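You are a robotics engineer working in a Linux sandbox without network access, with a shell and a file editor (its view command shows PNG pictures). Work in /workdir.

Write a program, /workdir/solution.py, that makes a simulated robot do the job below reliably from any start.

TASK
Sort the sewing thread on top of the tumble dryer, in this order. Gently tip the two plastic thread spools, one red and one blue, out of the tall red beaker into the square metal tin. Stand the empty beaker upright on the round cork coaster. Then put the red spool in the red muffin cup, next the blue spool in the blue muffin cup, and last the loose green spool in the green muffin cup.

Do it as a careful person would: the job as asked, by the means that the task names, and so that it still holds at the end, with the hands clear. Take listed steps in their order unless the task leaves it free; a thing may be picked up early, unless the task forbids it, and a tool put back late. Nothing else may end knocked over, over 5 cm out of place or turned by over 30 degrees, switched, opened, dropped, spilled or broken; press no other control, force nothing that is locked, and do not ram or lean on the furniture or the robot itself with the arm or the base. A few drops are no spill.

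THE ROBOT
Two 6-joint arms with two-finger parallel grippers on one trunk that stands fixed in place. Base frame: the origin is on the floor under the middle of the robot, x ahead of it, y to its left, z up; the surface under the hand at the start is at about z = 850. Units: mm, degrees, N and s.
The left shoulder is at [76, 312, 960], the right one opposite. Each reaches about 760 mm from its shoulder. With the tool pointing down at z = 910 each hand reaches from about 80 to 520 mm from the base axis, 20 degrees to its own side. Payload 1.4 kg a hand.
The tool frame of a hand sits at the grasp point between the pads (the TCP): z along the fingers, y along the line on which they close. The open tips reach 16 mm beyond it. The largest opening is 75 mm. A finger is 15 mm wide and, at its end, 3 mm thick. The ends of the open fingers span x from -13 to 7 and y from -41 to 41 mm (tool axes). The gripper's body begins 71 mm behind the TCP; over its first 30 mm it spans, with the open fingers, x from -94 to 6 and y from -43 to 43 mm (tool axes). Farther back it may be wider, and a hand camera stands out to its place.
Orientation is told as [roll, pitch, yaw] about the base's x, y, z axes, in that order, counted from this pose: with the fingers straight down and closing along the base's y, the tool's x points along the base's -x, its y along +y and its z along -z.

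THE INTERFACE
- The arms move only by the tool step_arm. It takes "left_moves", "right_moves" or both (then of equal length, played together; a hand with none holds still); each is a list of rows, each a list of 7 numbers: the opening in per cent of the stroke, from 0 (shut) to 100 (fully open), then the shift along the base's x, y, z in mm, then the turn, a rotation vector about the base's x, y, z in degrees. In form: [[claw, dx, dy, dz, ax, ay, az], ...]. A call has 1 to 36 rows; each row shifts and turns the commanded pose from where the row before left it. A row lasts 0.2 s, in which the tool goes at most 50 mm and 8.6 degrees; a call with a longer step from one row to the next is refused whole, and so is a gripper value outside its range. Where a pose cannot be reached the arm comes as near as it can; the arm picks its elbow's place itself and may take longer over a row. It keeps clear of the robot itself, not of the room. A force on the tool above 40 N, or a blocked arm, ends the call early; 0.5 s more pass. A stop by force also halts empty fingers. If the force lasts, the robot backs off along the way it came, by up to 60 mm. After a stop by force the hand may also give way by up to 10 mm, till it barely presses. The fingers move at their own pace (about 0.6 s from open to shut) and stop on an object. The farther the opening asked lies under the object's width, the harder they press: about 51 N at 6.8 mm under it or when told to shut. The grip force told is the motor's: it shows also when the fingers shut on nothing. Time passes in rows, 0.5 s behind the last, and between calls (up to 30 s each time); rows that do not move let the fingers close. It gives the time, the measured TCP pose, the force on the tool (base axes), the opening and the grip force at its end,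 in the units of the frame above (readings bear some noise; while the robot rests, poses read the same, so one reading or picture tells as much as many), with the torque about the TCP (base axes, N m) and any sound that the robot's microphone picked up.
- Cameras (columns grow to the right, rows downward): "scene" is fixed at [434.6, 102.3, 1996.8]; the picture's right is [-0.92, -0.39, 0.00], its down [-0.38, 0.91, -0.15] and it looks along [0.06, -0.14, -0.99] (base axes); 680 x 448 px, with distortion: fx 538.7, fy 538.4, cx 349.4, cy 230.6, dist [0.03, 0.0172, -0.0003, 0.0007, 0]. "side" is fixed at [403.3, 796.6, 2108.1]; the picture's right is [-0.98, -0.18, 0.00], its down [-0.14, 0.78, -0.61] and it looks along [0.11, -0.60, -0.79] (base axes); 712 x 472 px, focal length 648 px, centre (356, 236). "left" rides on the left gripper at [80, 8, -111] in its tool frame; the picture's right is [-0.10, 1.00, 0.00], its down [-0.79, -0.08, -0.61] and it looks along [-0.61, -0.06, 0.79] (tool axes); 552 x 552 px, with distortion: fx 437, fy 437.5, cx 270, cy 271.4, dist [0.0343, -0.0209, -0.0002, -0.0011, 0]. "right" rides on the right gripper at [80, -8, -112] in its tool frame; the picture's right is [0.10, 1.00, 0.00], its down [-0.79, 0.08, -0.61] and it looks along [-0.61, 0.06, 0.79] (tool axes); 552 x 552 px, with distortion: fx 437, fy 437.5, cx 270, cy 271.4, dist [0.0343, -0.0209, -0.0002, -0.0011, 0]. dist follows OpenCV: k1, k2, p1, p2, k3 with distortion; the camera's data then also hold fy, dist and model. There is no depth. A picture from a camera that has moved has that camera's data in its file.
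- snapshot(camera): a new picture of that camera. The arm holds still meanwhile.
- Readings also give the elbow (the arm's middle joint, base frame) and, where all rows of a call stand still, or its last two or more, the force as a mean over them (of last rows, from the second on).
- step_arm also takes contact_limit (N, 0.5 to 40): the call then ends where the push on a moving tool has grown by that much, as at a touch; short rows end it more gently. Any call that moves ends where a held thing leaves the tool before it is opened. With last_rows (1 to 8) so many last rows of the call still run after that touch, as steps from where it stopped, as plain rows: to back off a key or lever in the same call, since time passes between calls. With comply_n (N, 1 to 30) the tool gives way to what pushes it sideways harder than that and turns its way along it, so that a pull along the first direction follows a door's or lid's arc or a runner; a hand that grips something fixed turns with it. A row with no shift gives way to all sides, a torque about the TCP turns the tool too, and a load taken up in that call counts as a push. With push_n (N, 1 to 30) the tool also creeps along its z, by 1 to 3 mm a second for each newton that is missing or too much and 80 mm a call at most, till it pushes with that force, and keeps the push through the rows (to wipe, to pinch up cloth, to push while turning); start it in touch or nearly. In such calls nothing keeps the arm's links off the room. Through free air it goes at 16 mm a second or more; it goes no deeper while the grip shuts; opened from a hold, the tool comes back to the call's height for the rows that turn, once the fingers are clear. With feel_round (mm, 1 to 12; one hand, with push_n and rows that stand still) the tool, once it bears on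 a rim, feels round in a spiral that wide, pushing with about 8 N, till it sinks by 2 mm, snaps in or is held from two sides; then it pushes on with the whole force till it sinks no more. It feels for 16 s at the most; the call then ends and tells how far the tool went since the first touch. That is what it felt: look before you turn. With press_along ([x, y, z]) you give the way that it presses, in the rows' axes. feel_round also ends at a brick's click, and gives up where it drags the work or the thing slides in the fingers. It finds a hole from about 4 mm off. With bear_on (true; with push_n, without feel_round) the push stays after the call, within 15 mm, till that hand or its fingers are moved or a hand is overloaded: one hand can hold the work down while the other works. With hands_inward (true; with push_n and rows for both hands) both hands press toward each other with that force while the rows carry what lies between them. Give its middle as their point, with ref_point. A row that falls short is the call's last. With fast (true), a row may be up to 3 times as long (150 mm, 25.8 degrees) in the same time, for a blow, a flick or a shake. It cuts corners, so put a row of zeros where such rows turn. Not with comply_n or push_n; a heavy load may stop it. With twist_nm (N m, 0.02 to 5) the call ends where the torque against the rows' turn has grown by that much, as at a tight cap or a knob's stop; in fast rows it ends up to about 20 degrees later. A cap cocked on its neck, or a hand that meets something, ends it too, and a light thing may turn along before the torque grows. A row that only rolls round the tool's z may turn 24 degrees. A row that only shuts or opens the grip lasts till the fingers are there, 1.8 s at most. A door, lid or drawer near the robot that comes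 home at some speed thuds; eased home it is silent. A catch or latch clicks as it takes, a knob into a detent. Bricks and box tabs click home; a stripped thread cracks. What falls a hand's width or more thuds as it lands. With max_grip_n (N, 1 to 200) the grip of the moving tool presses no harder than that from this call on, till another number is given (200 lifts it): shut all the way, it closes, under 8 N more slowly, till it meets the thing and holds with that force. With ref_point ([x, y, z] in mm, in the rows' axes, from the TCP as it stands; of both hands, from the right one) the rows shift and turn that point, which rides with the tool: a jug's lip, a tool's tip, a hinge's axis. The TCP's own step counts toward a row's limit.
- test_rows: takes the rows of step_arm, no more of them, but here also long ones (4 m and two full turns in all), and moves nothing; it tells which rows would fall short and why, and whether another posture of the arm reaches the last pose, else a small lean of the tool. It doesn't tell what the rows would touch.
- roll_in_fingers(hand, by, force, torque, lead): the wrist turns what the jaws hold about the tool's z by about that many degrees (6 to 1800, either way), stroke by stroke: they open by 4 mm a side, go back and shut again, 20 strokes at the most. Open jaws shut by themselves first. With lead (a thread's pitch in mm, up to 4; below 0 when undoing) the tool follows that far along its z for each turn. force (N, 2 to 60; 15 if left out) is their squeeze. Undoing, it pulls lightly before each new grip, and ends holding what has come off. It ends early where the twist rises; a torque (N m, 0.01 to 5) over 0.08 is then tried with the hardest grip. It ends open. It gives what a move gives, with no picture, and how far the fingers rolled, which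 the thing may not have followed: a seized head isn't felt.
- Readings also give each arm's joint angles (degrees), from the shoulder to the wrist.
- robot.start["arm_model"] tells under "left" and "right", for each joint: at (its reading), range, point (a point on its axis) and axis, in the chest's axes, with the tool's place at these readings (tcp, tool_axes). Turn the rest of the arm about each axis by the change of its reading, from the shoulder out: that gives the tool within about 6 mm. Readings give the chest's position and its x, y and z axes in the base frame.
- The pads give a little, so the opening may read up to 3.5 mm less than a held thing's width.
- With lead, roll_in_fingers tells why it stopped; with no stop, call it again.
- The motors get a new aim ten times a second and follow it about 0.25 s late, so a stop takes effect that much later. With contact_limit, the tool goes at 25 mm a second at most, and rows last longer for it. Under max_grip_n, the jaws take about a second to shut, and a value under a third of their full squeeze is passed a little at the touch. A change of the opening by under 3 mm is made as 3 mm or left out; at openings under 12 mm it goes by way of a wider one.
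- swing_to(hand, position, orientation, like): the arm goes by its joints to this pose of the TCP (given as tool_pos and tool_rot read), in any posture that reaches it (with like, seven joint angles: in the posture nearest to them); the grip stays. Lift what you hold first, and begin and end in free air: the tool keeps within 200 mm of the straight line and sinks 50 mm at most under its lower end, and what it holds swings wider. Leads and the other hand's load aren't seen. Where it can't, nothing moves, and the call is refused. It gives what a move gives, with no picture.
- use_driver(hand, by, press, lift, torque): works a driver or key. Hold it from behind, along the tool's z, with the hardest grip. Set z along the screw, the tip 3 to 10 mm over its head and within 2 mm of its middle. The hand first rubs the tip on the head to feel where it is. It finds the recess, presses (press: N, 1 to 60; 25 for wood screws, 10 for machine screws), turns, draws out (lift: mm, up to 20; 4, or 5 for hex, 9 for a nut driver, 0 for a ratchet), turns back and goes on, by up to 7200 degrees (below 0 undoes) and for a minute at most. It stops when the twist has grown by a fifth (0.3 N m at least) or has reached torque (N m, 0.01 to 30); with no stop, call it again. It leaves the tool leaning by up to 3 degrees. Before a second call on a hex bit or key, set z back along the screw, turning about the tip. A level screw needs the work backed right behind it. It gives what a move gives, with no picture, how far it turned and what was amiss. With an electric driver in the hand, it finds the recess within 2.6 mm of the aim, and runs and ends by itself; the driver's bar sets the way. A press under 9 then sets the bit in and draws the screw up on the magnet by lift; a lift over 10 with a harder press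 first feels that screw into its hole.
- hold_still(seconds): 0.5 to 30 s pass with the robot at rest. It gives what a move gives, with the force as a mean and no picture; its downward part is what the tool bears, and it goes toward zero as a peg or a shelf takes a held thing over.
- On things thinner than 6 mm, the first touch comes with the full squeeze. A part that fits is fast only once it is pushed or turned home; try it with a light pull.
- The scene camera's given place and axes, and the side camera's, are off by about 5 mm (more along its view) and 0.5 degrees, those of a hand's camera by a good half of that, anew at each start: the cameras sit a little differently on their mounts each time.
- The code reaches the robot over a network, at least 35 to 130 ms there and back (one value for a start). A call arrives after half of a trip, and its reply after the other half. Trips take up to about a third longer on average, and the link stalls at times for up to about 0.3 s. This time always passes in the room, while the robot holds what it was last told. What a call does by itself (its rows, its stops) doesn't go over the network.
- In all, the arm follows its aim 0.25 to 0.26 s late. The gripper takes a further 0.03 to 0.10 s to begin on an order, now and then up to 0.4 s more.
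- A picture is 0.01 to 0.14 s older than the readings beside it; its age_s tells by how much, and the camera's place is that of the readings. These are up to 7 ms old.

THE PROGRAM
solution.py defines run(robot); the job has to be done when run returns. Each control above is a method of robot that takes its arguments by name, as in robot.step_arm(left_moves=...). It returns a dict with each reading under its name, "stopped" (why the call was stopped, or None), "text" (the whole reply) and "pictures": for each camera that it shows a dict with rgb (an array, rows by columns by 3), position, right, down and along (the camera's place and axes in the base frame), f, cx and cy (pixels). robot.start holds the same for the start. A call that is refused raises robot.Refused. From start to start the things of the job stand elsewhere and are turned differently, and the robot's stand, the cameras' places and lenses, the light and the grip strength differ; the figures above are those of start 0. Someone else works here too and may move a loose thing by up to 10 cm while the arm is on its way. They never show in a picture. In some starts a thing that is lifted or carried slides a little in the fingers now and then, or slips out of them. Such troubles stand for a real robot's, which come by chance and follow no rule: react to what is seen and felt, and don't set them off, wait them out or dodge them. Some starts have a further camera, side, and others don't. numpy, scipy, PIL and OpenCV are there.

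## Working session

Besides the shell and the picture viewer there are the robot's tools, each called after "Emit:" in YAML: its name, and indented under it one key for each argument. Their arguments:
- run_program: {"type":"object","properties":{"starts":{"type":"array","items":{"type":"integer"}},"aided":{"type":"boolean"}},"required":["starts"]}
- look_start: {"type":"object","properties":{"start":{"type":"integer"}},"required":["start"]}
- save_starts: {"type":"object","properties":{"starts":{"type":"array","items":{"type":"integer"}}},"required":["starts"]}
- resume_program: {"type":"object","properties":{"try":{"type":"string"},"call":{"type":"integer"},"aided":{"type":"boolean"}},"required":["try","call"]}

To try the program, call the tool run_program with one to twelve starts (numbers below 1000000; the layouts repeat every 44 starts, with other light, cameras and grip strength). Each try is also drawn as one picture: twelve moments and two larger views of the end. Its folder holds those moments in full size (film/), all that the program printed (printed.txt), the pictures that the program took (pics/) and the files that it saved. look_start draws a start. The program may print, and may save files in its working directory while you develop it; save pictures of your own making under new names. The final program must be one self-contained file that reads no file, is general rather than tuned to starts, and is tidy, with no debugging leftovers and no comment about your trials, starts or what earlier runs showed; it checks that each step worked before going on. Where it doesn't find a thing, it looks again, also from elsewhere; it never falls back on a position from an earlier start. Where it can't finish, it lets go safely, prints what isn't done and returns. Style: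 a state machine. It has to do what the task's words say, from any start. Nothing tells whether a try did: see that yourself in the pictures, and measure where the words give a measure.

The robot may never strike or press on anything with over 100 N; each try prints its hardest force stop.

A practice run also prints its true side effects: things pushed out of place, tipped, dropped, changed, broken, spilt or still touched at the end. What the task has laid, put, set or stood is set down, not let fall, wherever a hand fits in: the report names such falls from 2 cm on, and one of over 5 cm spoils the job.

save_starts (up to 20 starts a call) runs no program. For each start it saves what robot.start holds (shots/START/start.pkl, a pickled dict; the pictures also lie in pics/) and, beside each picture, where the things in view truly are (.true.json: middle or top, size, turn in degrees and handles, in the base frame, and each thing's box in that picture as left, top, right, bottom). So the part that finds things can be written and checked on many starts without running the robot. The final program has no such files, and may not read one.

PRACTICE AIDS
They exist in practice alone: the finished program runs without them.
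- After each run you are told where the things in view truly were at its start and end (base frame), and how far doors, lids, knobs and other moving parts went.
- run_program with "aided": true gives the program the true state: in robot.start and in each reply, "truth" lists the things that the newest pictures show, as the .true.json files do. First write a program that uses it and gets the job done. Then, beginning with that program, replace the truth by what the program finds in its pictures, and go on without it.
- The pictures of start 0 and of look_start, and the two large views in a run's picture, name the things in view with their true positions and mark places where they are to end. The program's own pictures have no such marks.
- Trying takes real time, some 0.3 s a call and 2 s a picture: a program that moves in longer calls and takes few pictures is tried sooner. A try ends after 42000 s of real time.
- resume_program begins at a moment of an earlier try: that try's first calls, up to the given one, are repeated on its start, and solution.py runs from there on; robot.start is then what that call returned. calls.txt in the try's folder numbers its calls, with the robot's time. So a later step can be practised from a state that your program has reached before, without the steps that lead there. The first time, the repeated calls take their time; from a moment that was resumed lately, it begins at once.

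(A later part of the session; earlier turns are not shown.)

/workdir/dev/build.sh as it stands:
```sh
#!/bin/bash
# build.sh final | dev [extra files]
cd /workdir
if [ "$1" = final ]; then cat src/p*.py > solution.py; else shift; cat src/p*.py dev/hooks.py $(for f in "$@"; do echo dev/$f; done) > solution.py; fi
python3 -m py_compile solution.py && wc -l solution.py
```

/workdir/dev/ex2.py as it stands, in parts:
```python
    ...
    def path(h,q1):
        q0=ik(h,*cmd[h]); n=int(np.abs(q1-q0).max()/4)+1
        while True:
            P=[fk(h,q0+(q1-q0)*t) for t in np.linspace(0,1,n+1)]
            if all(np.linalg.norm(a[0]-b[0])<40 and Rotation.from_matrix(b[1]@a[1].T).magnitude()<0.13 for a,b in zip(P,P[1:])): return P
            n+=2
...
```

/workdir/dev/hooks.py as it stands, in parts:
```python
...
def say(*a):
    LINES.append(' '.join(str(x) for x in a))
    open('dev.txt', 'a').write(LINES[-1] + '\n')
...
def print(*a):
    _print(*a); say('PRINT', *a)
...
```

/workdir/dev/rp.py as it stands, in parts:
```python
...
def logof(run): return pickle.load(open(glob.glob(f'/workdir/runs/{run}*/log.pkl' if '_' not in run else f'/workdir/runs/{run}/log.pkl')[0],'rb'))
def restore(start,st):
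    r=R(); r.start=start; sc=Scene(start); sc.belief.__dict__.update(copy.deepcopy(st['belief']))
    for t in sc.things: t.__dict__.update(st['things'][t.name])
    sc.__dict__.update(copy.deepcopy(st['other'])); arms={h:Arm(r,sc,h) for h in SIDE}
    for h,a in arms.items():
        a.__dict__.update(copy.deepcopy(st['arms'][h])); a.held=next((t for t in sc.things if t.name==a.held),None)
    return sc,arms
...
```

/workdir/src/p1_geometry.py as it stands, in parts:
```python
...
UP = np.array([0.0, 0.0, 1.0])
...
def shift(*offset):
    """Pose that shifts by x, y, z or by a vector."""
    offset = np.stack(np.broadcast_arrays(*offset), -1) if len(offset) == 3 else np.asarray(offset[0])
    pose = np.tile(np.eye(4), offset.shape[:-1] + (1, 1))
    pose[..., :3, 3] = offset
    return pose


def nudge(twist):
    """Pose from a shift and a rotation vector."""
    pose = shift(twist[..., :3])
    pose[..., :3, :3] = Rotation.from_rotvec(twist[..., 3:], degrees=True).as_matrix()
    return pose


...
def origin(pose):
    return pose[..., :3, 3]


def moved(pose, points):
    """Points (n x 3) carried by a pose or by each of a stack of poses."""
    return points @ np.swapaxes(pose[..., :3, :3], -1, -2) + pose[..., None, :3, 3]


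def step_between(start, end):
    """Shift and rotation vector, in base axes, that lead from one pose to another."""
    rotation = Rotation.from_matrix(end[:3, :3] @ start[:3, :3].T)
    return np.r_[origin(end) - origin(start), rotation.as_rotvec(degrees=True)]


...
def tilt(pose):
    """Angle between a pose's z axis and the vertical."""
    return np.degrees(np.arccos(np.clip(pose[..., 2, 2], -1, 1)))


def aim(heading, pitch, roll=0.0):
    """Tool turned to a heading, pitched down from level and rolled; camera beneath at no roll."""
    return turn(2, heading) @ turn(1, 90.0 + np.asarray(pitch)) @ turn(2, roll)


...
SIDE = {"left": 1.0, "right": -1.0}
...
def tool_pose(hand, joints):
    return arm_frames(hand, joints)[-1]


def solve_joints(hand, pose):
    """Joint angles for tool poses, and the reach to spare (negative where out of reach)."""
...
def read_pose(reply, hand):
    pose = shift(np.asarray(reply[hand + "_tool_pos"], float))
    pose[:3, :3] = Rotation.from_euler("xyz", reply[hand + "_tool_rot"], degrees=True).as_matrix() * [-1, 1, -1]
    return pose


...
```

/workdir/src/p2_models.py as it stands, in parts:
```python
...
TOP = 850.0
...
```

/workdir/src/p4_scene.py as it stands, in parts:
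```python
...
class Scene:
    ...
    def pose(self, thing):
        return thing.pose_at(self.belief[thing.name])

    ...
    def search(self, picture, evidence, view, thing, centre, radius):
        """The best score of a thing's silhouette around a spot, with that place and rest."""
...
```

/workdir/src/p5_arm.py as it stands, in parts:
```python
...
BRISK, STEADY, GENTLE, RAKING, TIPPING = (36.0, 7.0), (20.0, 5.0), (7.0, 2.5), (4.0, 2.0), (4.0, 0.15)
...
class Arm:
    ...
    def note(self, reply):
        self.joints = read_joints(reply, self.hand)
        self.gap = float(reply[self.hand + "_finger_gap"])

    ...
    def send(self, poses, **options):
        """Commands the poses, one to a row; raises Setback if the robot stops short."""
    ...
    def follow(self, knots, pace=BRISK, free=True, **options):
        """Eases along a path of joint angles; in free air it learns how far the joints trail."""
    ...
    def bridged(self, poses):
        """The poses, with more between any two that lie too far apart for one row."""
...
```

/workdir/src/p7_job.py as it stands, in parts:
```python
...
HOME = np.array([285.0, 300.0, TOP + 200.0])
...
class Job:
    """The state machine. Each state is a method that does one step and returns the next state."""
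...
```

```bash
cd /workdir/dev; cat > /tmp/oor.py <<'EOF'
import sys,pickle,re,numpy as np
sys.path.insert(0,'/workdir/dev')
from rp import *
np.set_printoptions(suppress=True,precision=1,linewidth=200)
for run in sys.argv[1:]:
    start,LOG=logof(run)
    calls=[e for e in LOG if e[0]=='call']
    cmd={h:read_pose(start,h) for h in SIDE}
    show=0; prev=[]
    for _,n,name,kw,r in calls:
        k=[k for k in r if 'out of reach' in k]
        last=int(re.search(r'row (\d+)',str(r[k[0]])).group(1)) if k else 99
        for h in SIDE:
            for row in kw.get(h+'_moves',[])[:last]:
                t=nudge(np.array(row[1:])); c=cmd[h].copy(); c[:3,:3]=t[:3,:3]@c[:3,:3]; c[:3,3]+=t[:3,3]; cmd[h]=c
        if k or r.get('stopped'):
            if not show: print(*prev[-2:],sep='\n')
            show=6; print(run,n,str(r[k[0]])[:250] if k else r['stopped'], 'stopped=',r.get('stopped'))
            if n in (39,): print(r['text'][:900])
        if name=='step_arm':
            h='left' if 'left_moves' in kw else 'right'
            s=' '.join(map(str,('   ',n,h,len(kw[h+'_moves']),'cmd-read',step_between(read_pose(r,h),cmd[h]),'t',r['time_s']))); prev.append(s)
            if show: print(s); show-=1
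EOF
python3 /tmp/oor.py 008_start4 008_start2 007_start4 2>&1 | head -90
```

```text
    36 left 36 cmd-read [-3.7  1.6  1.1 -0.8  0.4  0.6] t 109.7
    37 left 18 cmd-read [-3.6  1.4  0.1 -0.9  0.5  0.6] t 113.8
008_start4 39 row 5 (row 5: the arm is stretched; short by 7.0 mm and 0.0 degrees) stopped= None
time_s: 117.0
left_tool_pos: [562.7, -119.0, 955.0]
left_tool_rot: [-37.4, 53.6, 47.7]
left_ft_force: [0.3, -1.7, -0.9]
left_ft_torque: [-0.01, -0.1, 0.06]
left_finger_gap: 68.4
left_finger_force: 24.4
left_joint angles: [26.1, 78.6, 0.0, 15.7, 45.1, 38.4, 113.5]
left_elbow: [310.0, 176.9, 1012.0]
left hand out of reach, approached as far as the arm can: row 5 (row 5: the arm is stretched; short by 7.0 mm and 0.0 degrees)
right_tool_pos: [284.1, -300.8, 1049.7]
right_tool_rot: [0.2, -24.1, 24.9]
right_ft_force: [0.2, -0.1, 0.3]
right_ft_torque: [-0.01, 0.04, -0.04]
right_finger_gap: 74.9
right_finger_force: 0.0
right_joint angles: [-3.8, -19.2, 0.0, 104.7, 73.2, 78.5, -26.6]
right_elbow: [-7.0, -296.0, 1209.0]
left joints allow a turn about the tool's z of: [0.0, 0.0]
chest position: [0.1, 0.0, 959.9]
chest axes: [[1.0, 0.0, 0.0], [0.0, 1.0, 0.0], [0.0, 0.0, 1.0]]
    39 left 10 cmd-read [-5.2  4.   1.9 -0.1  1.3 -0.1] t 117.0
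    41 left 10 cmd-read [-2.5  2.1 12.6 -0.9 -0.4  0.3] t 120.6
    42 left 30 cmd-read [-2.4  3.3 10.4  0.3 -0.9  0.7] t 127.3
    48 left 27 cmd-read [-4.7 -1.8  3.6 -0.4  0.5 -0.8] t 135.3
    50 left 19 cmd-read [-5.4  0.  -1.5  0.2  1.5 -0.3] t 140.0
    51 left 3 cmd-read [-4.   0.   0.9  0.   0.9 -0.2] t 141.4
    62 left 27 cmd-read [-3.   6.9 -3.2  0.2 -2.1  1.8] t 233.7
    64 left 10 cmd-read [-4.1  7.6 11.3 -0.2 -4.   1.5] t 237.9
008_start2 65 row 1 (row 1: the arm can't take that pose from this posture; short by 8.0 mm and 1.0 degrees) stopped= None
    65 left 32 cmd-read [ 2.9  7.6 -2.9  0.9 -1.8  1.1] t 238.8
    67 left 32 cmd-read [ 2.   7.8 -1.6 -0.  -2.7 -2.6] t 247.0
    151 left 24 cmd-read [ 4.2  6.6 -2.7  1.7 -2.5 -1.7] t 299.1
    152 left 9 cmd-read [ 3.8  9.1 -4.2  2.3 -1.7 -2. ] t 301.6
    153 left 2 cmd-read [ 4.   9.  -3.1  2.1 -1.9 -1.9] t 302.8
    154 left 12 cmd-read [ 2.   6.9  6.1  1.3 -2.8 -1.8] t 305.8
    285 left 6 cmd-read [ 1.6  0.1 -0.3  0.4  0.   0.1] t 455.4
    287 left 6 cmd-read [-2.3  0.8 -0.2 -0.5 -0.1 -0.2] t 457.4
007_start4 288 row 17 (row 17: the arm would meet the other arm; short by 3.0 mm and 0.0 degrees) stopped= None
    288 right 17 cmd-read [-11.6  15.1  -9.3   0.2  -0.9   1.1] t 461.4
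    291 right 16 cmd-read [-6.7  5.7 -2.6  0.2 -0.4  0.4] t 467.4
    296 right 3 cmd-read [-3.4  5.3 -1.2  0.3 -0.5  0.4] t 469.3
    298 right 3 cmd-read [-3.4  5.3 -0.2 -0.  -0.6  0.4] t 470.7
    303 right 7 cmd-read [-0.7  6.5 -3.2 -0.4 -0.6 -0.1] t 473.4
    305 right 7 cmd-read [-7.2  4.9 -3.3  0.1 -0.2  0.3] t 475.6
    330 left 6 cmd-read [ 0.7  0.9 -0.1  0.4  0.2  0.1] t 528.5
    332 left 6 cmd-read [-2.   0.8 -0.1 -0.2 -0.1 -0.2] t 530.5
007_start4 333 row 16 (row 16: the arm would meet the other arm; short by 11.0 mm and 1.0 degrees) stopped= None
    333 right 17 cmd-read [-10.7  18.3  -8.5  -0.   -1.    0.8] t 534.4
    336 right 2 cmd-read [-11.1  17.   -7.3  -0.2  -0.9   0.8] t 542.3
007_start4 337 row 1 (row 1: the arm would meet the other arm; short by 25.0 mm and 5.0 degrees) stopped= None
    337 right 10 cmd-read [-15.6   9.3 -30.   -4.2   1.3   0.9] t 543.1
    340 right 2 cmd-read [-15.6   9.2 -30.   -4.3   1.4   0.9] t 546.2
007_start4 341 row 1 (row 1: the arm would meet the other arm; short by 23.0 mm and 5.0 degrees) stopped= None
    341 right 10 cmd-read [-20.6   0.2 -51.5  -8.5   3.7   0.9] t 547.0
    344 right 2 cmd-read [-20.6   0.2 -51.5  -8.5   3.7   0.9] t 550.1
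007_start4 345 row 1 (row 1: the arm would meet the other arm; short by 23.0 mm and 5.0 degrees) stopped= None
    345 right 10 cmd-read [-25.4  -8.6 -72.4 -12.6   6.    1. ] t 550.9
    348 right 2 cmd-read [-25.4  -8.7 -72.4 -12.6   6.    1. ] t 554.0
007_start4 349 row 1 (row 1: the arm would meet the other arm; short by 23.0 mm and 5.0 degrees) stopped= None
    349 right 10 cmd-read [-30.3 -17.4 -93.3 -16.8   8.4   1. ] t 554.8
    350 right 16 cmd-read [-32.2 -20.  -91.9  -9.2  14.6   6.7] t 558.6
```

```bash
cd /workdir/runs; grep -v true 007_start4/dev.txt | sed -n 1,45p | cut -c1-170; ls 007_start4/pics | head -30 | tr '\n' ' '
```

```text
  #5 scene: bea rc bc gc coa tin gs+new[ 422 -305  103]  
  #6 side: bea rc bc gc coa tin gs+8[ 419 -298    0]  
  #7 left: coa+5[461 162   0] jump [11.3 -0.7  8.1] 
  #8 right: rc+4[ 467 -225    0] bc+3[ 557 -225    0] coa+3[459 160   0] tin+3[595 -53  77] gs jump [ 4.5 -4.2 -0.5] 
== take_beaker #8 t=9.4
  #10 left: bea+3[599 224   0] coa tin+3[598 -52  76] jump [-3.7  0.7 -3.1] 
  #12 left: bea  
  #15 in(3) [599.3 224.6 914. ] head 37 pitch 26 lean 0 gap 75 room 12.7 merit -4.1 miss [ 0.2  0.1 -0.5]
  #16 close gap 68.4 force 22.9
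  #18 left:  hold [ 0.5  0.5 -8.4 -0.3  6.9  0.7]
== pour #18 t=26.6
  #20 left: tin  
  #27 scene: rc bc gc coa tin rs+new[ 544 -107   22] bs+new[ 638 -128  156] gs  
== stand_beaker #27 t=55.4
  #29 left: tin  hold [-1.   0.1  0.  -0.1 -8.1  0.2]
  #30 scene: rc bc gc tin rs bs gs  
  #31 side: rc bc gc tin rs bsS gs  
  #34 left: tin  hold [ 0.4 -0.3 -3.1  0.4  5.  -0.7]
  #35 scene: rc bc gc tin rs bsS gs  
  #36 side: rc bc gc tin rs bsS gs  
  #38 left: tin  hold [ 1.1  0.2  3.8 -0.1 -3.6  0.3]
  #39 scene: rc bc gc tin rs bsS gs  
  #40 side: rc bc gc tin rs bsS gs  
  #52 in(12) [470.7 159.  917.7] head -19 pitch 26 lean -1 gap None room 12.0 merit 13.7 miss [ 2.7 -1.   5.8]
  #56 left: bea+3[470 158   0] tin jump [-1.9  1.5  0.5] 
  #58 left: bea rc bc coa tin jump [ 0.3 -2.3 -0.4] 
== take_spool #58 t=88.9
  #60 right: rc bc tin rs bs+4[ 632 -122  142]  
  #62 right: rs jump [ 1.5 -0.3 -3.3] 
  #74 in(12) [ 540.5 -103.8  877.4] head 1 pitch 74 lean -10 gap 46 room 4.9 merit 6.4 miss [-0.4 -0.5  0.2]
  #75 close gap 23.1 force 12.8
  #77 right: bc tin bs  
== put_spool #77 t=120.1
  #79 right: rc bc  
  #84 in(5) [ 464.5 -223.   887.6] head 11 pitch 72 lean -9 gap None room 4.7 merit 3.2 miss [-0.4  0.4  0.5]
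  #88 right: rc bc tin bs+3[ 636 -123  150] gs  
== take_spool #88 t=135.2
  #90 right: bc gc tin bs+4[ 632 -124  143]  
  #92 right: tin  
  #93 scene: bea rc bc tin  
  #94 side: bea gc coa tin  
  #102 in(8) [ 630.4 -120.8  876.5] head -23 pitch 55 lean 10 gap 36 room 2.1 merit 5.0 miss [-0.6 -0.5 -0.9]
  #103 close gap 23.1 force 9.4
  #105 right: gc tin  
== put_spool #105 t=157.7
000_left.json 000_left.png 000_right.json 000_right.png 000_scene.json 000_scene.png 000_side.json 000_side.png 006_scene.json 006_scene.png 007_side.json 007_side.png 008_left.json 008_left.png 009_right.json 009_right.png 011_left.json 011_left.png 014_left.json 014_left.png 021_left.json 021_left.png 024_left.json 024_left.png 034_scene.json 034_scene.png 036_left.json 036_left.png 037_scene.json 037_scene.png 
```

```bash
cd /workdir/dev; python3 rp.py 007_start4 18 29 34 56 2>&1 | cut -c1-200
```

```text
   hold True [ 1.3  0.4 -7.6 -0.   5.   0.3]
18 left [] odd [] missing []
   hold True [-0.1  0.1  0.2 -0.1 -7.4  0.1]
29 left ['tin'] odd [] missing []
   hold True [ 4.8 -0.2  0.4  0.3  5.3 -0.5]
34 left ['tin'] odd [] missing []
56 left ['beaker', 'tin'] odd ['coaster'] missing []
```

View /workdir/dev/z.png

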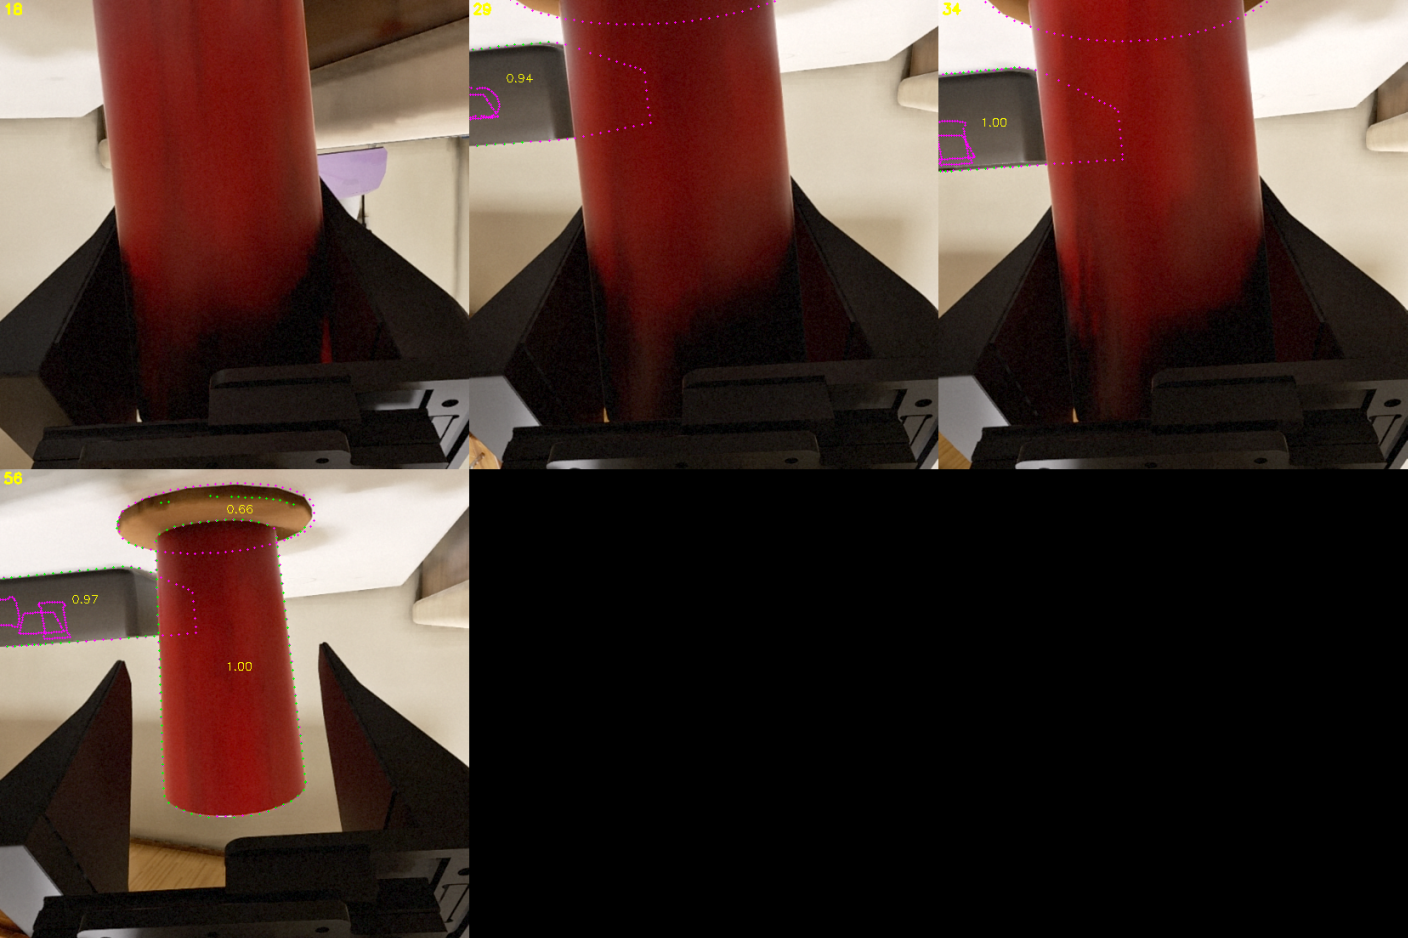

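```bash
cd /workdir/dev; cat ../src/p3*.py | sed -n 1,184p
```

```text
# ----------------------------------------------------------------------------------------------
# Vision: colour evidence, silhouette search and outline tracing
# ----------------------------------------------------------------------------------------------

DARK_KINDS = ("tin", "fingers")
Trace = namedtuple("Trace", "points pixels normals weight support share pose")


def sample(image, pixels):
    """Image values at an array of pixel positions; zero beyond the border."""
    rows = pixels.reshape(len(pixels), -1, 2).astype(np.float32)
    values = [cv2.remap(image, rows[i:i + 30000], None, cv2.INTER_LINEAR) for i in range(0, len(rows), 30000)]
    return np.concatenate(values).reshape(pixels.shape[:-1] + image.shape[2:])


def in_front(points):
    return (points[..., 2] > 15) & (norm(points[..., :2]) < 1.5 * points[..., 2])


def robust_fit(residuals, mean, information, rounds=5):
    """Gauss-Newton fit with a Gaussian prior; residuals maps a stack of states to whitened errors."""
    state, probes = mean.copy(), np.vstack([np.zeros(len(mean)), 0.01 * np.eye(len(mean))])
    for _ in range(rounds):
        values = residuals(state + probes)
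        error, slope = values[0], (values[1:] - values[0]).T / 0.01
        weighted = slope.T / np.sqrt(1.0 + (error / 0.7) ** 2)
        total = weighted @ slope + information
        state = state - np.linalg.solve(total, weighted @ error + information @ (state - mean))
    misfit = (residuals(state[None]) ** 2).sum() + (state - mean) @ information @ (state - mean)
    return state, np.linalg.inv(total), misfit


class Picture:
    """A camera picture with, for each colour, evidence from -1 (not it) over 0 (unknown) to 1."""

    def __init__(self, shot):
        self.rgb = np.asarray(shot["rgb"], np.float32)
        self.focal = np.array([shot["f"], shot.get("fy", shot["f"])], float)
        self.centre = np.array([shot["cx"], shot["cy"]], float)
        self.distortion = np.asarray(shot.get("dist", np.zeros(5)), float)
        self.told_pose = shift(np.asarray(shot["position"], float))
        axes = np.array([shot["right"], shot["down"], shot["along"]], float).T
        self.told_pose[:3, :3] = Rotation.from_matrix(axes).as_matrix()
        red, green, blue = np.moveaxis(cv2.GaussianBlur(self.rgb, (0, 0), 0.8), -1, 0)
        total = red + green + blue
        warm, leafy = (red - green) / (total + 15), (green - blue) / (total + 15)
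        colours = {
            "red": ramp(warm - 2 * np.maximum(leafy, 0), 0.08, 0.24),
            "blue": ramp(np.minimum(-leafy - warm, -2.5 * leafy), 0.025, 0.125),
            "green": ramp(np.minimum(-warm, leafy), 0.04, 0.14),
            "cork": ramp(np.minimum(warm, leafy), 0.085, 0.125) * ramp(total, 50, 100),
        }
        self.evidence = {name: it - (1 - it) * ramp(total, -1, 50) ** 2 for name, it in colours.items()}
        dark = np.clip(np.log2(0.5 * np.percentile(total, 88) / (total + 1)), -1, 1.5).astype(np.float32)
        self.evidence["dark"] = dark * (np.maximum.reduce(list(colours.values())) < 0.6)

    def pixels(self, points):
        """Pixel positions of points given in the camera's frame."""
        depth = np.maximum(points[..., 2], 1.0)
        x, y = points[..., 0] / depth, points[..., 1] / depth
        k1, k2, p1, p2, k3 = self.distortion
        r2 = np.minimum(x * x + y * y, 1.5)
        radial = 1 + r2 * (k1 + r2 * (k2 + r2 * k3))
        bent = [x * radial + 2 * p1 * x * y + p2 * (r2 + 2 * x * x), y * radial + 2 * p2 * x * y + p1 * (r2 + 2 * y * y)]
        return np.stack(bent, -1) * self.focal + self.centre

    def cover(self, solids, margin):
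        """Mask of what convex solids (points in the camera's frame) cover, widened by some pixels."""
        mask = np.zeros(self.rgb.shape[:2], np.uint8)
        for points in solids:
            points = points[points[:, 2] > 12]
            if len(points) >= 3:
                cv2.fillConvexPoly(mask, cv2.convexHull(self.pixels(points).round().astype(np.int32)), 1)
        return cv2.dilate(mask, np.ones((2 * margin + 1,) * 2, np.uint8)) > 0

    def match(self, evidence, kind, poses):
        """How well the silhouette of a shape fits at each pose in the camera's frame; 1 at best."""
        corners = moved(poses, SKETCH[kind]).astype(np.float32)
        pixels = self.pixels(corners).astype(np.float32)
        farthest = (pixels @ ring(1.0, 0.0, 8 if kind == "tin" else 12)[:, :2].T.astype(np.float32)).argmax(1)
        hull = np.take_along_axis(pixels, farthest[..., None], 1)
        ahead = np.roll(hull, -1, 1) - hull
        shares = (0.1, 0.3, 0.5, 0.7, 0.9) if kind == "tin" else (0.0, 0.5)
        middle = hull.mean(1, keepdims=True)
        spokes = np.concatenate([hull + ahead * share for share in shares], 1) - middle
        band = unit(spokes) * (1.5 + norm(spokes).mean(1) * (0.05 if kind == "tin" else 0.14))[:, None, None]
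        core, inner, outer = (sample(evidence, middle + at) for at in (0.45 * spokes, spokes - band, spokes + band))
        if kind == "tin":
            length = np.tile(norm(ahead), len(shares)) + 1e-3
            each = ((inner - outer) / 2).clip(0, 0.8) * (inner * outer != 0) * ramp(inner, -0.2, 1.0) + inner.clip(-1, 0.15)
            score = (each * length).sum(1) / length.sum(1)
        else:
            score = (0.35 * (core + core.clip(None, 0)) + 0.45 * (inner + inner.clip(None, 0))
                     - 1.2 * outer.clip(0) - 0.2 * outer.clip(None, 0) * inner.clip(0)).mean(1)
        return np.where(in_front(corners).all(1), score, -1.0)

    def lacks(self, evidence, kind, pose):
        """Whether the picture plainly shows something else where a shape should be."""
        middle = SKETCH[kind].mean(0)
        points = moved(pose, middle + np.vstack([share * (SKETCH[kind] - middle) for share in (0.3, 0.7)]))
        values = sample(evidence, self.pixels(points)[:, None])[:, 0] * in_front(points)
        return (values < -0.5).mean() > 0.5 and (values > 0.3).mean() < 0.2

    def edges(self, evidence, kind, pixels, normals, reach):
        """Along each outward normal, the spot where the evidence ends, and whether there is one."""
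        offsets = np.arange(-round(reach) - 5, round(reach) + 6.0)
        values = sample(evidence, pixels[:, None] + normals[:, None] * offsets[:, None])
        windows = np.lib.stride_tricks.sliding_window_view(values, 4, 1)
        inner, outer, shown = windows[:, :-7].mean(-1), windows[:, 7:].mean(-1), (windows != 0).all(-1)
        contrast = np.minimum(inner, np.maximum(-outer, (0.45 - 0.5 * outer) * shown[:, 7:] * (kind == "spool")))
        if kind in DARK_KINDS:
            contrast = (inner - outer) / 2 * ramp(inner, -0.4, 0.8) * (outer < 0.7) * shown[:, :-7] * shown[:, 7:]
        offsets = offsets[5:-5]
        merit = np.minimum(contrast, 0.6) + 0.15 * (values[:, 4:-6] - values[:, 6:-4] - np.abs(offsets) / reach)
        best = merit.argmax(1)
        offset = offsets[best]
        for _ in range(2):
            across = offset[:, None] + np.arange(-3.5, 3.6, 0.5)
            light = sample(self.rgb, pixels[:, None] + normals[:, None] * across[..., None]) ** 2.2
            behind = light[:, -2:].mean(1, keepdims=True)
            step = light[:, :2].mean(1, keepdims=True) - behind
            shade = unit(behind + 300.0) * (kind not in DARK_KINDS)
            hue = step - 0.9 * (step * shade).sum(-1, keepdims=True) * shade
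            share = ((light - behind) * hue).sum(-1) / ((step * hue).sum(-1) + 1e-6)
            offset = offset - 3.75 + 0.5 * share.clip(0, 1).sum(1)
        return pixels + normals * offset[:, None], contrast[np.arange(len(best)), best] > 0.3

    def silhouette(self, kind, pose):
        """Points of a shape on its outline at a pose in the camera's frame, and the outward normals."""
        hulls = []
        for part in PARTS[kind]:
            part = part[in_front(moved(pose, part))]
            if len(part) < 4:
                return np.zeros((0, 3)), np.zeros((0, 2))
            pixels = self.pixels(moved(pose, part)).astype(np.float32)
            order = cv2.convexHull(pixels, returnPoints=False)[:, 0]
            hulls.append((part[order], pixels[order]))
        points, normals = [], []
        for corners, pixels in hulls:
            ahead = np.roll(pixels, -1, 0) - pixels
            ends = np.r_[0.0, np.cumsum(norm(ahead))]
            stops = np.arange(0.0, ends[-1] - 1e-3, np.clip(ends[-1] / 60, 3.0, 10.0))
            side = np.searchsorted(ends, stops, "right") - 1
            share = ((stops - ends[side]) / norm(ahead)[side])[:, None]
            free = np.array([all(cv2.pointPolygonTest(other, tuple(spot.tolist()), True) < -0.5
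                                 for _, other in hulls if other is not pixels)
                             for spot in pixels[side] + ahead[side] * share], bool)
            points.append((corners[side] * (1 - share) + np.roll(corners, -1, 0)[side] * share)[free])
            normals.append(unit(ahead[side, ::-1] * [1, -1])[free])
        return np.vstack(points), np.vstack(normals)

    def misses(self, poses, trace):
        """Pixels by which a traced outline is missed at each pose in the camera's frame."""
        return ((self.pixels(moved(poses, trace.points)) - trace.pixels) * trace.normals).sum(-1)

    def trace(self, evidence, kind, outline, pose, freedom, reach):
        """Fits an outline (a function of the pose) to the picture; None if too little of it shows."""
        twist = np.zeros(6)
        for stage in (reach, 0.6 * reach, 0.35 * reach, 0.2 * reach, 0.0):
            stage = max(stage, 2.5)
            points, normals = outline(pose @ nudge(twist))
            if len(points) < 10:
                return None
            expected = self.pixels(moved(pose @ nudge(twist), points))
            pixels, found = self.edges(evidence, kind, expected, normals, stage)
            if found.sum() < 8:
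                return None
            trace = Trace(points[found], pixels[found], normals[found], 0.0, 0.0, 0.0, pose)
            information = np.diag(np.asarray(freedom, float) ** -2) * max(1.0, found.sum() / 15)
            twist = robust_fit(lambda twists: self.misses(pose @ nudge(twists), trace) * 3 / stage,
                               np.zeros(6), information, rounds=6)[0]
        pose = pose @ nudge(twist)
        noise = np.hypot(0.8, (0.9 if kind == "spool" else 0.3) * self.focal[0] / np.median(moved(pose, points)[:, 2]))
        good = np.abs(self.misses(pose, trace)) < 1.2 * noise
        if good.sum() < 8:
            return None
        inner, outer = (sample(evidence, (expected + side * normals)[:, None])[:, 0] for side in (-3, 3))
        shown = (np.abs(inner) > 0.2) & (np.abs(outer) > 0.2) & ((inner < 0.5) | (outer < 0.5) | (kind not in DARK_KINDS))
        weight = np.sqrt(min(1.0, 12 / good.sum())) / noise
        support = good.sum() / max(shown.sum(), good.sum(), 12)
        return Trace(trace.points[good], trace.pixels[good], trace.normals[good], weight, support,
                     good.sum() / len(points), pose)
```

```bash
cd /workdir/dev; cat > /tmp/hold.py <<'EOF'
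import sys,pickle,re,numpy as np
sys.path.insert(0,'/workdir/dev')
from rp import *
np.set_printoptions(suppress=True,precision=1,linewidth=200)
for run in sys.argv[1:]:
    start,L=logof(run); print(run)
    for l in L:
        if l[0]=='look' and l[2]=='left' and l[3]['arms']['left']['held']=='beaker':
            rep=next(c for c in L if c[0]=='call' and c[1]==l[1])[4]
            T=rep.get('truth'); T=T['things'] if isinstance(T,dict) else T
            t=next((t for t in T or [] if 'beaker' in t['name']),None)
            out=[]
            for st in l[3:5]:
                sc,arms=restore(start,st); a=arms['left']; P=a.pose@a.hold
                out.append('%s tilt %.1f'%(moved(P,np.array([[0,0,65.]]))[0],tilt(P)))
            print('  ',l[1],'gap',a.gap,'true',t and (t['centre'],t.get('tilt')),'| before',out[0],'| after',out[1])
EOF
python3 /tmp/hold.py 007_start4 007_start2 007_start21 007_start14 007_start26 008_start5 008_start7
```

```text
007_start4
   18 gap 68.4 true ([588.0, 223.0, 934.0], 7) | before [600.4 223.7 936.1] tilt 0.9 | after [600.9 223.6 938.8] tilt 7.9
   20 gap 68.4 true ([531.0, 22.0, 988.0], 38) | before [543.4  16.7 993.5] tilt 38.8 | after [543.   16.5 992. ] tilt 39.2
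   29 gap 70.2 true ([448.0, 166.0, 924.0], 1) | before [459.2 162.9 928.4] tilt 0.6 | after [451.2 165.9 929. ] tilt 7.6
   34 gap 70.2 true ([457.0, 163.0, 923.0], 7) | before [460.2 162.6 929. ] tilt 0.1 | after [463.4 162.3 930.6] tilt 5.0
   38 gap 70.2 true ([459.0, 162.0, 923.0], 3) | before [465.2 161.2 930.2] tilt 0.3 | after [464.1 161.4 927. ] tilt 3.2
007_start2
   23 gap 68.8 true ([609.0, 214.0, 935.0], 2) | before [613.5 214.9 935.5] tilt 1.2 | after [618.6 215.8 935.1] tilt 1.3
   25 gap 68.8 true ([421.0, -9.0, 980.0], 40) | before [424.8 -15.2 981.4] tilt 39.6 | after [426.7 -15.4 978.3] tilt 40.1
   36 gap 68.6 true ([386.0, 177.0, 933.0], 0) | before [396.1 177.3 930.9] tilt 0.4 | after [395.7 175.7 931.9] tilt 0.2
007_start21
   18 gap 69.6 true ([678.0, 226.0, 933.0], 2) | before [677.  225.4 933.3] tilt 1.8 | after [684.  226.6 932. ] tilt 1.9
   20 gap 69.6 true ([535.0, 53.0, 984.0], 40) | before [538.4  53.4 983.2] tilt 39.2 | after [538.9  53.  983. ] tilt 39.2
   31 gap 69.3 true ([520.0, 209.0, 929.0], 1) | before [524.6 207.3 927.1] tilt 0.4 | after [524.6 207.2 926.4] tilt 0.5
007_start14
   23 gap 69.1 true ([524.0, 134.0, 937.0], 1) | before [518.1 131.7 937.7] tilt 1.1 | after [524.6 135.2 936.5] tilt 1.2
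   26 gap 68.0 true ([446.0, -45.0, 982.0], 43) | before [443.5 -45.8 981.7] tilt 40.1 | after [445.3 -46.3 979.8] tilt 40.6
   42 gap 68.0 true ([288.0, 293.0, 1053.0], 20) | before [ 289.7  296.2 1053.8] tilt 21.5 | after [ 288.5  295.2 1053.8] tilt 21.0
   48 gap 68.0 true ([288.0, 293.0, 1053.0], 20) | before [ 289.3  295.6 1053.2] tilt 21.0 | after [ 289.2  295.5 1053.6] tilt 21.0
   54 gap 68.0 true ([288.0, 293.0, 1052.0], 20) | before [ 288.8  295.4 1053.5] tilt 20.9 | after [ 288.6  295.4 1053.6] tilt 20.9
   60 gap 68.0 true ([288.0, 293.0, 1052.0], 20) | before [ 288.3  295.4 1053.4] tilt 21.0 | after [ 288.3  295.4 1053.6] tilt 21.0
   66 gap 68.0 true ([288.0, 293.0, 1052.0], 21) | before [ 288.   295.5 1053.4] tilt 21.0 | after [ 288.1  295.5 1053.5] tilt 21.0
   72 gap 68.0 true ([288.0, 293.0, 1052.0], 21) | before [ 288.1  295.8 1053.3] tilt 21.0 | after [ 288.1  295.8 1053.5] tilt 21.0
   78 gap 68.0 true ([288.0, 293.0, 1052.0], 21) | before [ 288.   296.  1053.3] tilt 21.0 | after [ 288.   295.9 1053.5] tilt 21.0
   84 gap 68.0 true ([288.0, 293.0, 1052.0], 21) | before [ 288.2  296.3 1053.5] tilt 20.9 | after [ 288.2  296.3 1053.7] tilt 21.0
   90 gap 68.0 true ([288.0, 293.0, 1052.0], 21) | before [ 288.   296.4 1053.3] tilt 21.0 | after [ 288.   296.3 1053.5] tilt 21.1
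   96 gap 68.0 true ([288.0, 293.0, 1051.0], 21) | before [ 288.1  296.6 1053.3] tilt 21.1 | after [ 288.2  296.5 1053.4] tilt 21.1
   102 gap 68.0 true ([288.0, 293.0, 1051.0], 21) | before [ 288.   296.7 1053.2] tilt 21.1 | after [ 288.   296.6 1053.4] tilt 21.1
   108 gap 68.0 true ([287.0, 294.0, 1051.0], 21) | before [ 288.1  296.9 1053.2] tilt 21.1 | after [ 288.   296.7 1053.4] tilt 21.1
   114 gap 68.0 true ([287.0, 294.0, 1051.0], 21) | before [ 287.9  297.1 1053.2] tilt 21.1 | after [ 287.9  296.9 1053.4] tilt 21.1
   120 gap 68.0 true ([287.0, 294.0, 1051.0], 21) | before [ 287.9  297.1 1053.3] tilt 21.1 | after [ 287.9  297.  1053.5] tilt 21.1
007_start26
   52 gap 67.0 true ([741.0, 284.0, 927.0], 2) | before [736.3 288.5 927.4] tilt 2.3 | after [744.4 291.2 928.5] tilt 1.6
   54 gap 66.2 true ([521.0, 91.0, 985.0], 39) | before [523.4  94.6 983. ] tilt 39.5 | after [523.4  95.2 983.9] tilt 39.5
   68 gap 66.2 true ([538.0, 274.0, 930.0], 1) | before [541.2 277.4 929.7] tilt 0.1 | after [541.5 277.3 929.2] tilt 0.1
008_start5
   27 gap 70.8 true ([722.0, 212.0, 935.0], 1) | before [717.5 208.6 935.9] tilt 0.9 | after [717.  208.1 934.9] tilt 0.9
   29 gap 70.8 true ([566.0, 35.0, 980.0], 40) | before [559.5  27.4 979.3] tilt 39.6 | after [561.7  30.6 979.9] tilt 39.8
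008_start7
   21 gap 67.6 true ([659.0, 153.0, 935.0], 3) | before [655.3 151.1 936.5] tilt 1.6 | after [661.5 152.4 936.2] tilt 2.1
   23 gap 67.6 true ([445.0, -45.0, 986.0], 39) | before [441.9 -54.9 987.2] tilt 39.1 | after [442.5 -55.1 986.1] tilt 39.6
```

```bash
cd /workdir/dev; cat > swingtest.py <<'EOF'
def _run(self):
    robot=self.robot
    for hand, arm in self.arms.items():
        pose = read_pose(robot.start, hand)
        rises = np.linspace(0.0, max(TOP + 150.0 - pose[2, 3], 0.0), 6)[1:]
        arm.follow(solve_joints(hand, shift(rises[:, None] * UP) @ pose)[0], STEADY)
        home = solve_joints(hand, shift(HOME * [1, SIDE[hand], 1]) @ aim(-25.0 * SIDE[hand], 66.0))[0]
        arm.follow([home])
        def hyst():
            out=[]
            for s in (1,-1):
                for q in (home+s*np.array([3,3,-3,3,3,3.]),home):
                    arm.send(arm.bridged([tool_pose(hand,q)])+[tool_pose(hand,q)]*2)
                out.append(step_between(tool_pose(hand,arm.joints),arm.command))
            say(hand,'mean cmd-read',np.mean(out,0),'half',np.diff(out,axis=0)[0]/2)
        hyst()
        rot=Rotation.from_matrix(arm.command[:3,:3]*[-1,1,-1]).as_euler('xyz',degrees=True)
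        t=robot.last['time_s']
        r=robot.swing_to(hand=hand,position=origin(arm.command).tolist(),orientation=rot.tolist())
        arm.note(r); say('swing',r['time_s']-t,step_between(read_pose(r,hand),arm.command), [k for k in r if 'left' not in k and 'right' not in k])
        hyst()
Job.run=_run
EOF
./build.sh dev swingtest.py
```

```text
1932 solution.py
```

Emit:
run_program:
  starts: [2,4]
  aided: true

```text
start 2: the program ran to its end; ended at 30 s after 22 calls; force stops 0; side effects: none; picture: runs/009_start2/film.png
truly, at the start (base frame, mm): plastic beaker middle [610.0, 214.0, 915.0], turned 61.0 degrees; square cake tin middle [473.0, -8.0, 875.0], turned -172.0 degrees; coaster middle [391.0, 180.0, 852.0], turned 82.0 degrees; thread spool middle [603.0, 203.0, 875.0], turned 56.0 degrees; silicone muffin cup middle [479.0, -190.0, 866.0], turned 0.0 degrees; thread spool middle [616.0, 226.0, 878.0], turned 56.0 degrees; silicone muffin cup middle [670.0, -161.0, 866.0], turned 150.0 degrees; thread spool middle [545.0, -265.0, 870.0], turned 132.0 degrees; silicone muffin cup middle [782.0, -207.0, 866.0], turned -50.0 degrees; tumble dryer water tank middle [418.0, 168.0, 768.0], slid to 0.0 (shut 0.0, open 200.0); tumble dryer start button middle [344.0, -275.0, 760.0], slid to -0.0 (shut 0.0, open 2.0); washing machine soap drawer middle [447.0, -454.0, 770.0], slid to 0.0 (shut 0.0, open 200.0); tumble dryer program dial middle [336.0, -15.0, 776.0], turned to -0.0 degrees (shut 0.0, open 315.0); gym towel middle [590.0, -510.0, 856.0], its own corners [[802.0, -587.0, 853.0], [802.0, -580.0, 859.0], [381.0, -580.0, 859.0], [381.0, -584.0, 853.0]], 52% lying open; linen napkin middle [521.0, 521.0, 914.0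], its own corners [[363.0, 344.0, 916.0], [686.0, 365.0, 915.0], [672.0, 687.0, 917.0], [349.0, 667.0, 915.0]], 100% lying open; washing machine program dial middle [356.0, -635.0, 776.0], turned to -0.0 degrees (shut 0.0, open 315.0)
truly, at the end (base frame, mm): plastic beaker middle [610.0, 214.0, 915.0], turned 61.0 degrees; square cake tin middle [473.0, -8.0, 875.0], turned -172.0 degrees; coaster middle [391.0, 180.0, 852.0], turned 82.0 degrees; thread spool middle [603.0, 203.0, 875.0], turned 56.0 degrees; silicone muffin cup middle [479.0, -190.0, 866.0], turned 0.0 degrees; thread spool middle [616.0, 226.0, 878.0], turned 56.0 degrees; silicone muffin cup middle [670.0, -161.0, 866.0], turned 150.0 degrees; thread spool middle [545.0, -265.0, 870.0], turned 132.0 degrees; silicone muffin cup middle [782.0, -207.0, 866.0], turned -50.0 degrees; tumble dryer power button middle [344.0, -170.0, 760.0], slid to -0.0 (shut 0.0, open 2.0); tumble dryer water tank middle [418.0, 168.0, 768.0], slid to 0.0 (shut 0.0, open 200.0); linen napkin middle [521.0, 521.0, 914.0], its own corners [[363.0, 344.0, 916.0], [686.0, 365.0, 915.0], [672.0, 687.0, 917.0], [349.0, 667.0, 915.0]], 100% lying open; washing machine soap drawer middle [447.0, -454.0, 770.0], slid to 0.0 (shut 0.0, open 200.0); tumble dryer program dial middle [336.0, -15.0, 776.0], turned to -0.0 degrees (shut 0.0, open 315.0); gym towel middle [590.0, -510.0, 856.0], its own corners [[802.0, -587.0, 853.0], [802.0, -580.0, 859.0], [381.0, -580.0, 859.0], [381.0, -584.0, 853.0]], 52% lying open; washing machine program dial middle [356.0, -635.0, 776.0], turned to -0.0 degrees (shut 0.0, open 315.0)
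truly, parts that move: tumble dryer water tank slides from 0 (shut) to 200 (open) mm: 0 at the start, 0 to 0 on the way, 0 at the end; tumble dryer start button slides from 0 (shut) to 2 (open) mm: -0 at the start, -0 to -0 on the way, -0 at the end; washing machine soap drawer slides from 0 (shut) to 200 (open) mm: 0 at the start, 0 to 0 on the way, 0 at the end; tumble dryer program dial turns from 0 (shut) to 315 (open) degrees: -0 at the start, -0 to -0 on the way, -0 at the end; washing machine program dial turns from 0 (shut) to 315 (open) degrees: -0 at the start, -0 to -0 on the way, -0 at the end; tumble dryer power button slides from 0 (shut) to 2 (open) mm: -0 at the start, -0 to -0 on the way, -0 at the end
calls 22 robot time 29.6 real 64 cpu 1

start 4: the program ran to its end; ended at 29 s after 22 calls; force stops 0; side effects: none; picture: runs/009_start4/film.png
truly, at the start (base frame, mm): plastic beaker middle [590.0, 227.0, 915.0], turned -71.0 degrees; square cake tin middle [587.0, -51.0, 875.0], turned -104.0 degrees; coaster middle [453.0, 163.0, 852.0], turned -122.0 degrees; thread spool middle [586.0, 239.0, 875.0], turned -63.0 degrees; silicone muffin cup middle [460.0, -222.0, 866.0], turned 0.0 degrees; thread spool middle [595.0, 213.0, 877.0], turned -64.0 degrees; silicone muffin cup middle [550.0, -222.0, 866.0], turned 0.0 degrees; thread spool middle [414.0, -301.0, 870.0], turned 35.0 degrees; silicone muffin cup middle [754.0, -285.0, 866.0], turned -53.0 degrees; tumble dryer start button middle [394.0, -275.0, 760.0], slid to -0.0 (shut 0.0, open 2.0); tumble dryer power button middle [394.0, -170.0, 760.0], slid to -0.0 (shut 0.0, open 2.0); washing machine soap drawer middle [497.0, -454.0, 770.0], slid to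 0.0 (shut 0.0, open 200.0); tumble dryer water tank middle [468.0, 168.0, 768.0], slid to 0.0 (shut 0.0, open 200.0); tumble dryer program dial middle [386.0, -15.0, 776.0], turned to -0.0 degrees (shut 0.0, open 315.0); gym towel middle [640.0, -510.0, 856.0], its own corners [[852.0, -587.0, 853.0], [852.0, -580.0, 859.0], [431.0, -580.0, 859.0], [431.0, -584.0, 853.0]], 52% lying open; linen napkin middle [571.0, 521.0, 914.0], its own corners [[413.0, 344.0, 916.0], [736.0, 365.0, 915.0], [722.0, 687.0, 917.0], [399.0, 667.0, 915.0]], 100% lying open
truly, at the end (base frame, mm): plastic beaker middle [590.0, 227.0, 915.0], turned -71.0 degrees; square cake tin middle [587.0, -51.0, 875.0], turned -104.0 degrees; coaster middle [453.0, 163.0, 852.0], turned -122.0 degrees; thread spool middle [586.0, 239.0, 875.0], turned -63.0 degrees; silicone muffin cup middle [460.0, -222.0, 866.0], turned 0.0 degrees; thread spool middle [595.0, 213.0, 877.0], turned -64.0 degrees; silicone muffin cup middle [550.0, -222.0, 866.0], turned 0.0 degrees; thread spool middle [414.0, -301.0, 870.0], turned 35.0 degrees; silicone muffin cup middle [754.0, -285.0, 866.0], turned -53.0 degrees; tumble dryer start button middle [394.0, -275.0, 760.0], slid to -0.0 (shut 0.0, open 2.0); tumble dryer power button middle [394.0, -170.0, 760.0], slid to -0.0 (shut 0.0, open 2.0); tumble dryer water tank middle [468.0, 168.0, 768.0], slid to 0.0 (shut 0.0, open 200.0); washing machine soap drawer middle [497.0, -454.0, 770.0], slid to 0.0 (shut 0.0, open 200.0); linen napkin middle [571.0, 521.0, 914.0], its own corners [[413.0, 344.0, 916.0], [736.0, 365.0, 915.0], [722.0, 687.0, 917.0], [399.0, 667.0, 915.0]], 100% lying open; tumble dryer program dial middle [386.0, -15.0, 776.0], turned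 to -0.0 degrees (shut 0.0, open 315.0); washing machine program dial middle [406.0, -635.0, 776.0], turned to -0.0 degrees (shut 0.0, open 315.0)
truly, parts that move: tumble dryer start button slides from 0 (shut) to 2 (open) mm: -0 at the start, -0 to -0 on the way, -0 at the end; tumble dryer power button slides from 0 (shut) to 2 (open) mm: -0 at the start, -0 to -0 on the way, -0 at the end; washing machine soap drawer slides from 0 (shut) to 200 (open) mm: 0 at the start, 0 to 0 on the way, 0 at the end; tumble dryer water tank slides from 0 (shut) to 200 (open) mm: 0 at the start, 0 to 0 on the way, 0 at the end; tumble dryer program dial turns from 0 (shut) to 315 (open) degrees: -0 at the start, -0 to -0 on the way, -0 at the end; washing machine program dial turns from 0 (shut) to 315 (open) degrees: -0 at the start, -0 to -0 on the way, -0 at the end
calls 22 robot time 29.0 real 62 cpu 1
```

```bash
cd /workdir/runs; cat 009*/dev.txt
```

```text
left mean cmd-read [-0.  -0.4 -0.4 -0.1 -0.1  0.2] half [0.9 0.3 0.7 0.2 0.3 0.3]
swing 0.8000000000000007 [0.8 0.2 0.5 0.1 0.2 0.5] ['stopped', 'text', 'time_s', 'chest position', 'chest axes', 'truth', 'pictures']
left mean cmd-read [ 0.6  0.   0.9 -0.2 -0.   0.1] half [0.6 0.5 2.  0.3 0.3 0.4]
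right mean cmd-read [-0.2 -0.2  0.8  0.2 -0.1 -0. ] half [ 0.3  0.5  1.4 -0.2  0.1 -0.2]
swing 0.8000000000000007 [ 0.5  0.3  2.2  0.  -0.1 -0.2] ['stopped', 'text', 'time_s', 'chest position', 'chest axes', 'truth', 'pictures']
right mean cmd-read [ 0.6 -0.3 -0.1  0.  -0.1  0.1] half [ 0.1  0.6  1.1 -0.2  0.2 -0.1]
calls 22 robot time 29.6 real 64 cpu 1
left mean cmd-read [ 0.8  0.1  0.5 -0.2  0.   0.1] half [0.7 0.2 1.4 0.2 0.1 0.3]
swing 0.8000000000000007 [1.4 0.4 1.8 0.1 0.2 0.4] ['stopped', 'text', 'time_s', 'chest position', 'chest axes', 'truth', 'pictures']
left mean cmd-read [ 0.5 -0.7  0.4 -0.1 -0.2 -0.1] half [0.4 0.  1.  0.1 0.2 0.2]
right mean cmd-read [ 0.6  0.1  1.   0.  -0.1  0.2] half [ 0.5  0.4  1.4 -0.2  0.2 -0.1]
swing 0.8000000000000007 [ 0.7  0.5  1.6 -0.2  0.2  0.1] ['stopped', 'text', 'time_s', 'chest position', 'chest axes', 'truth', 'pictures']
right mean cmd-read [ 0.3  0.   0.6  0.1 -0.1  0. ] half [ 0.3  0.2  1.1 -0.1  0.1  0.1]
calls 22 robot time 29.0 real 62 cpu 1
```

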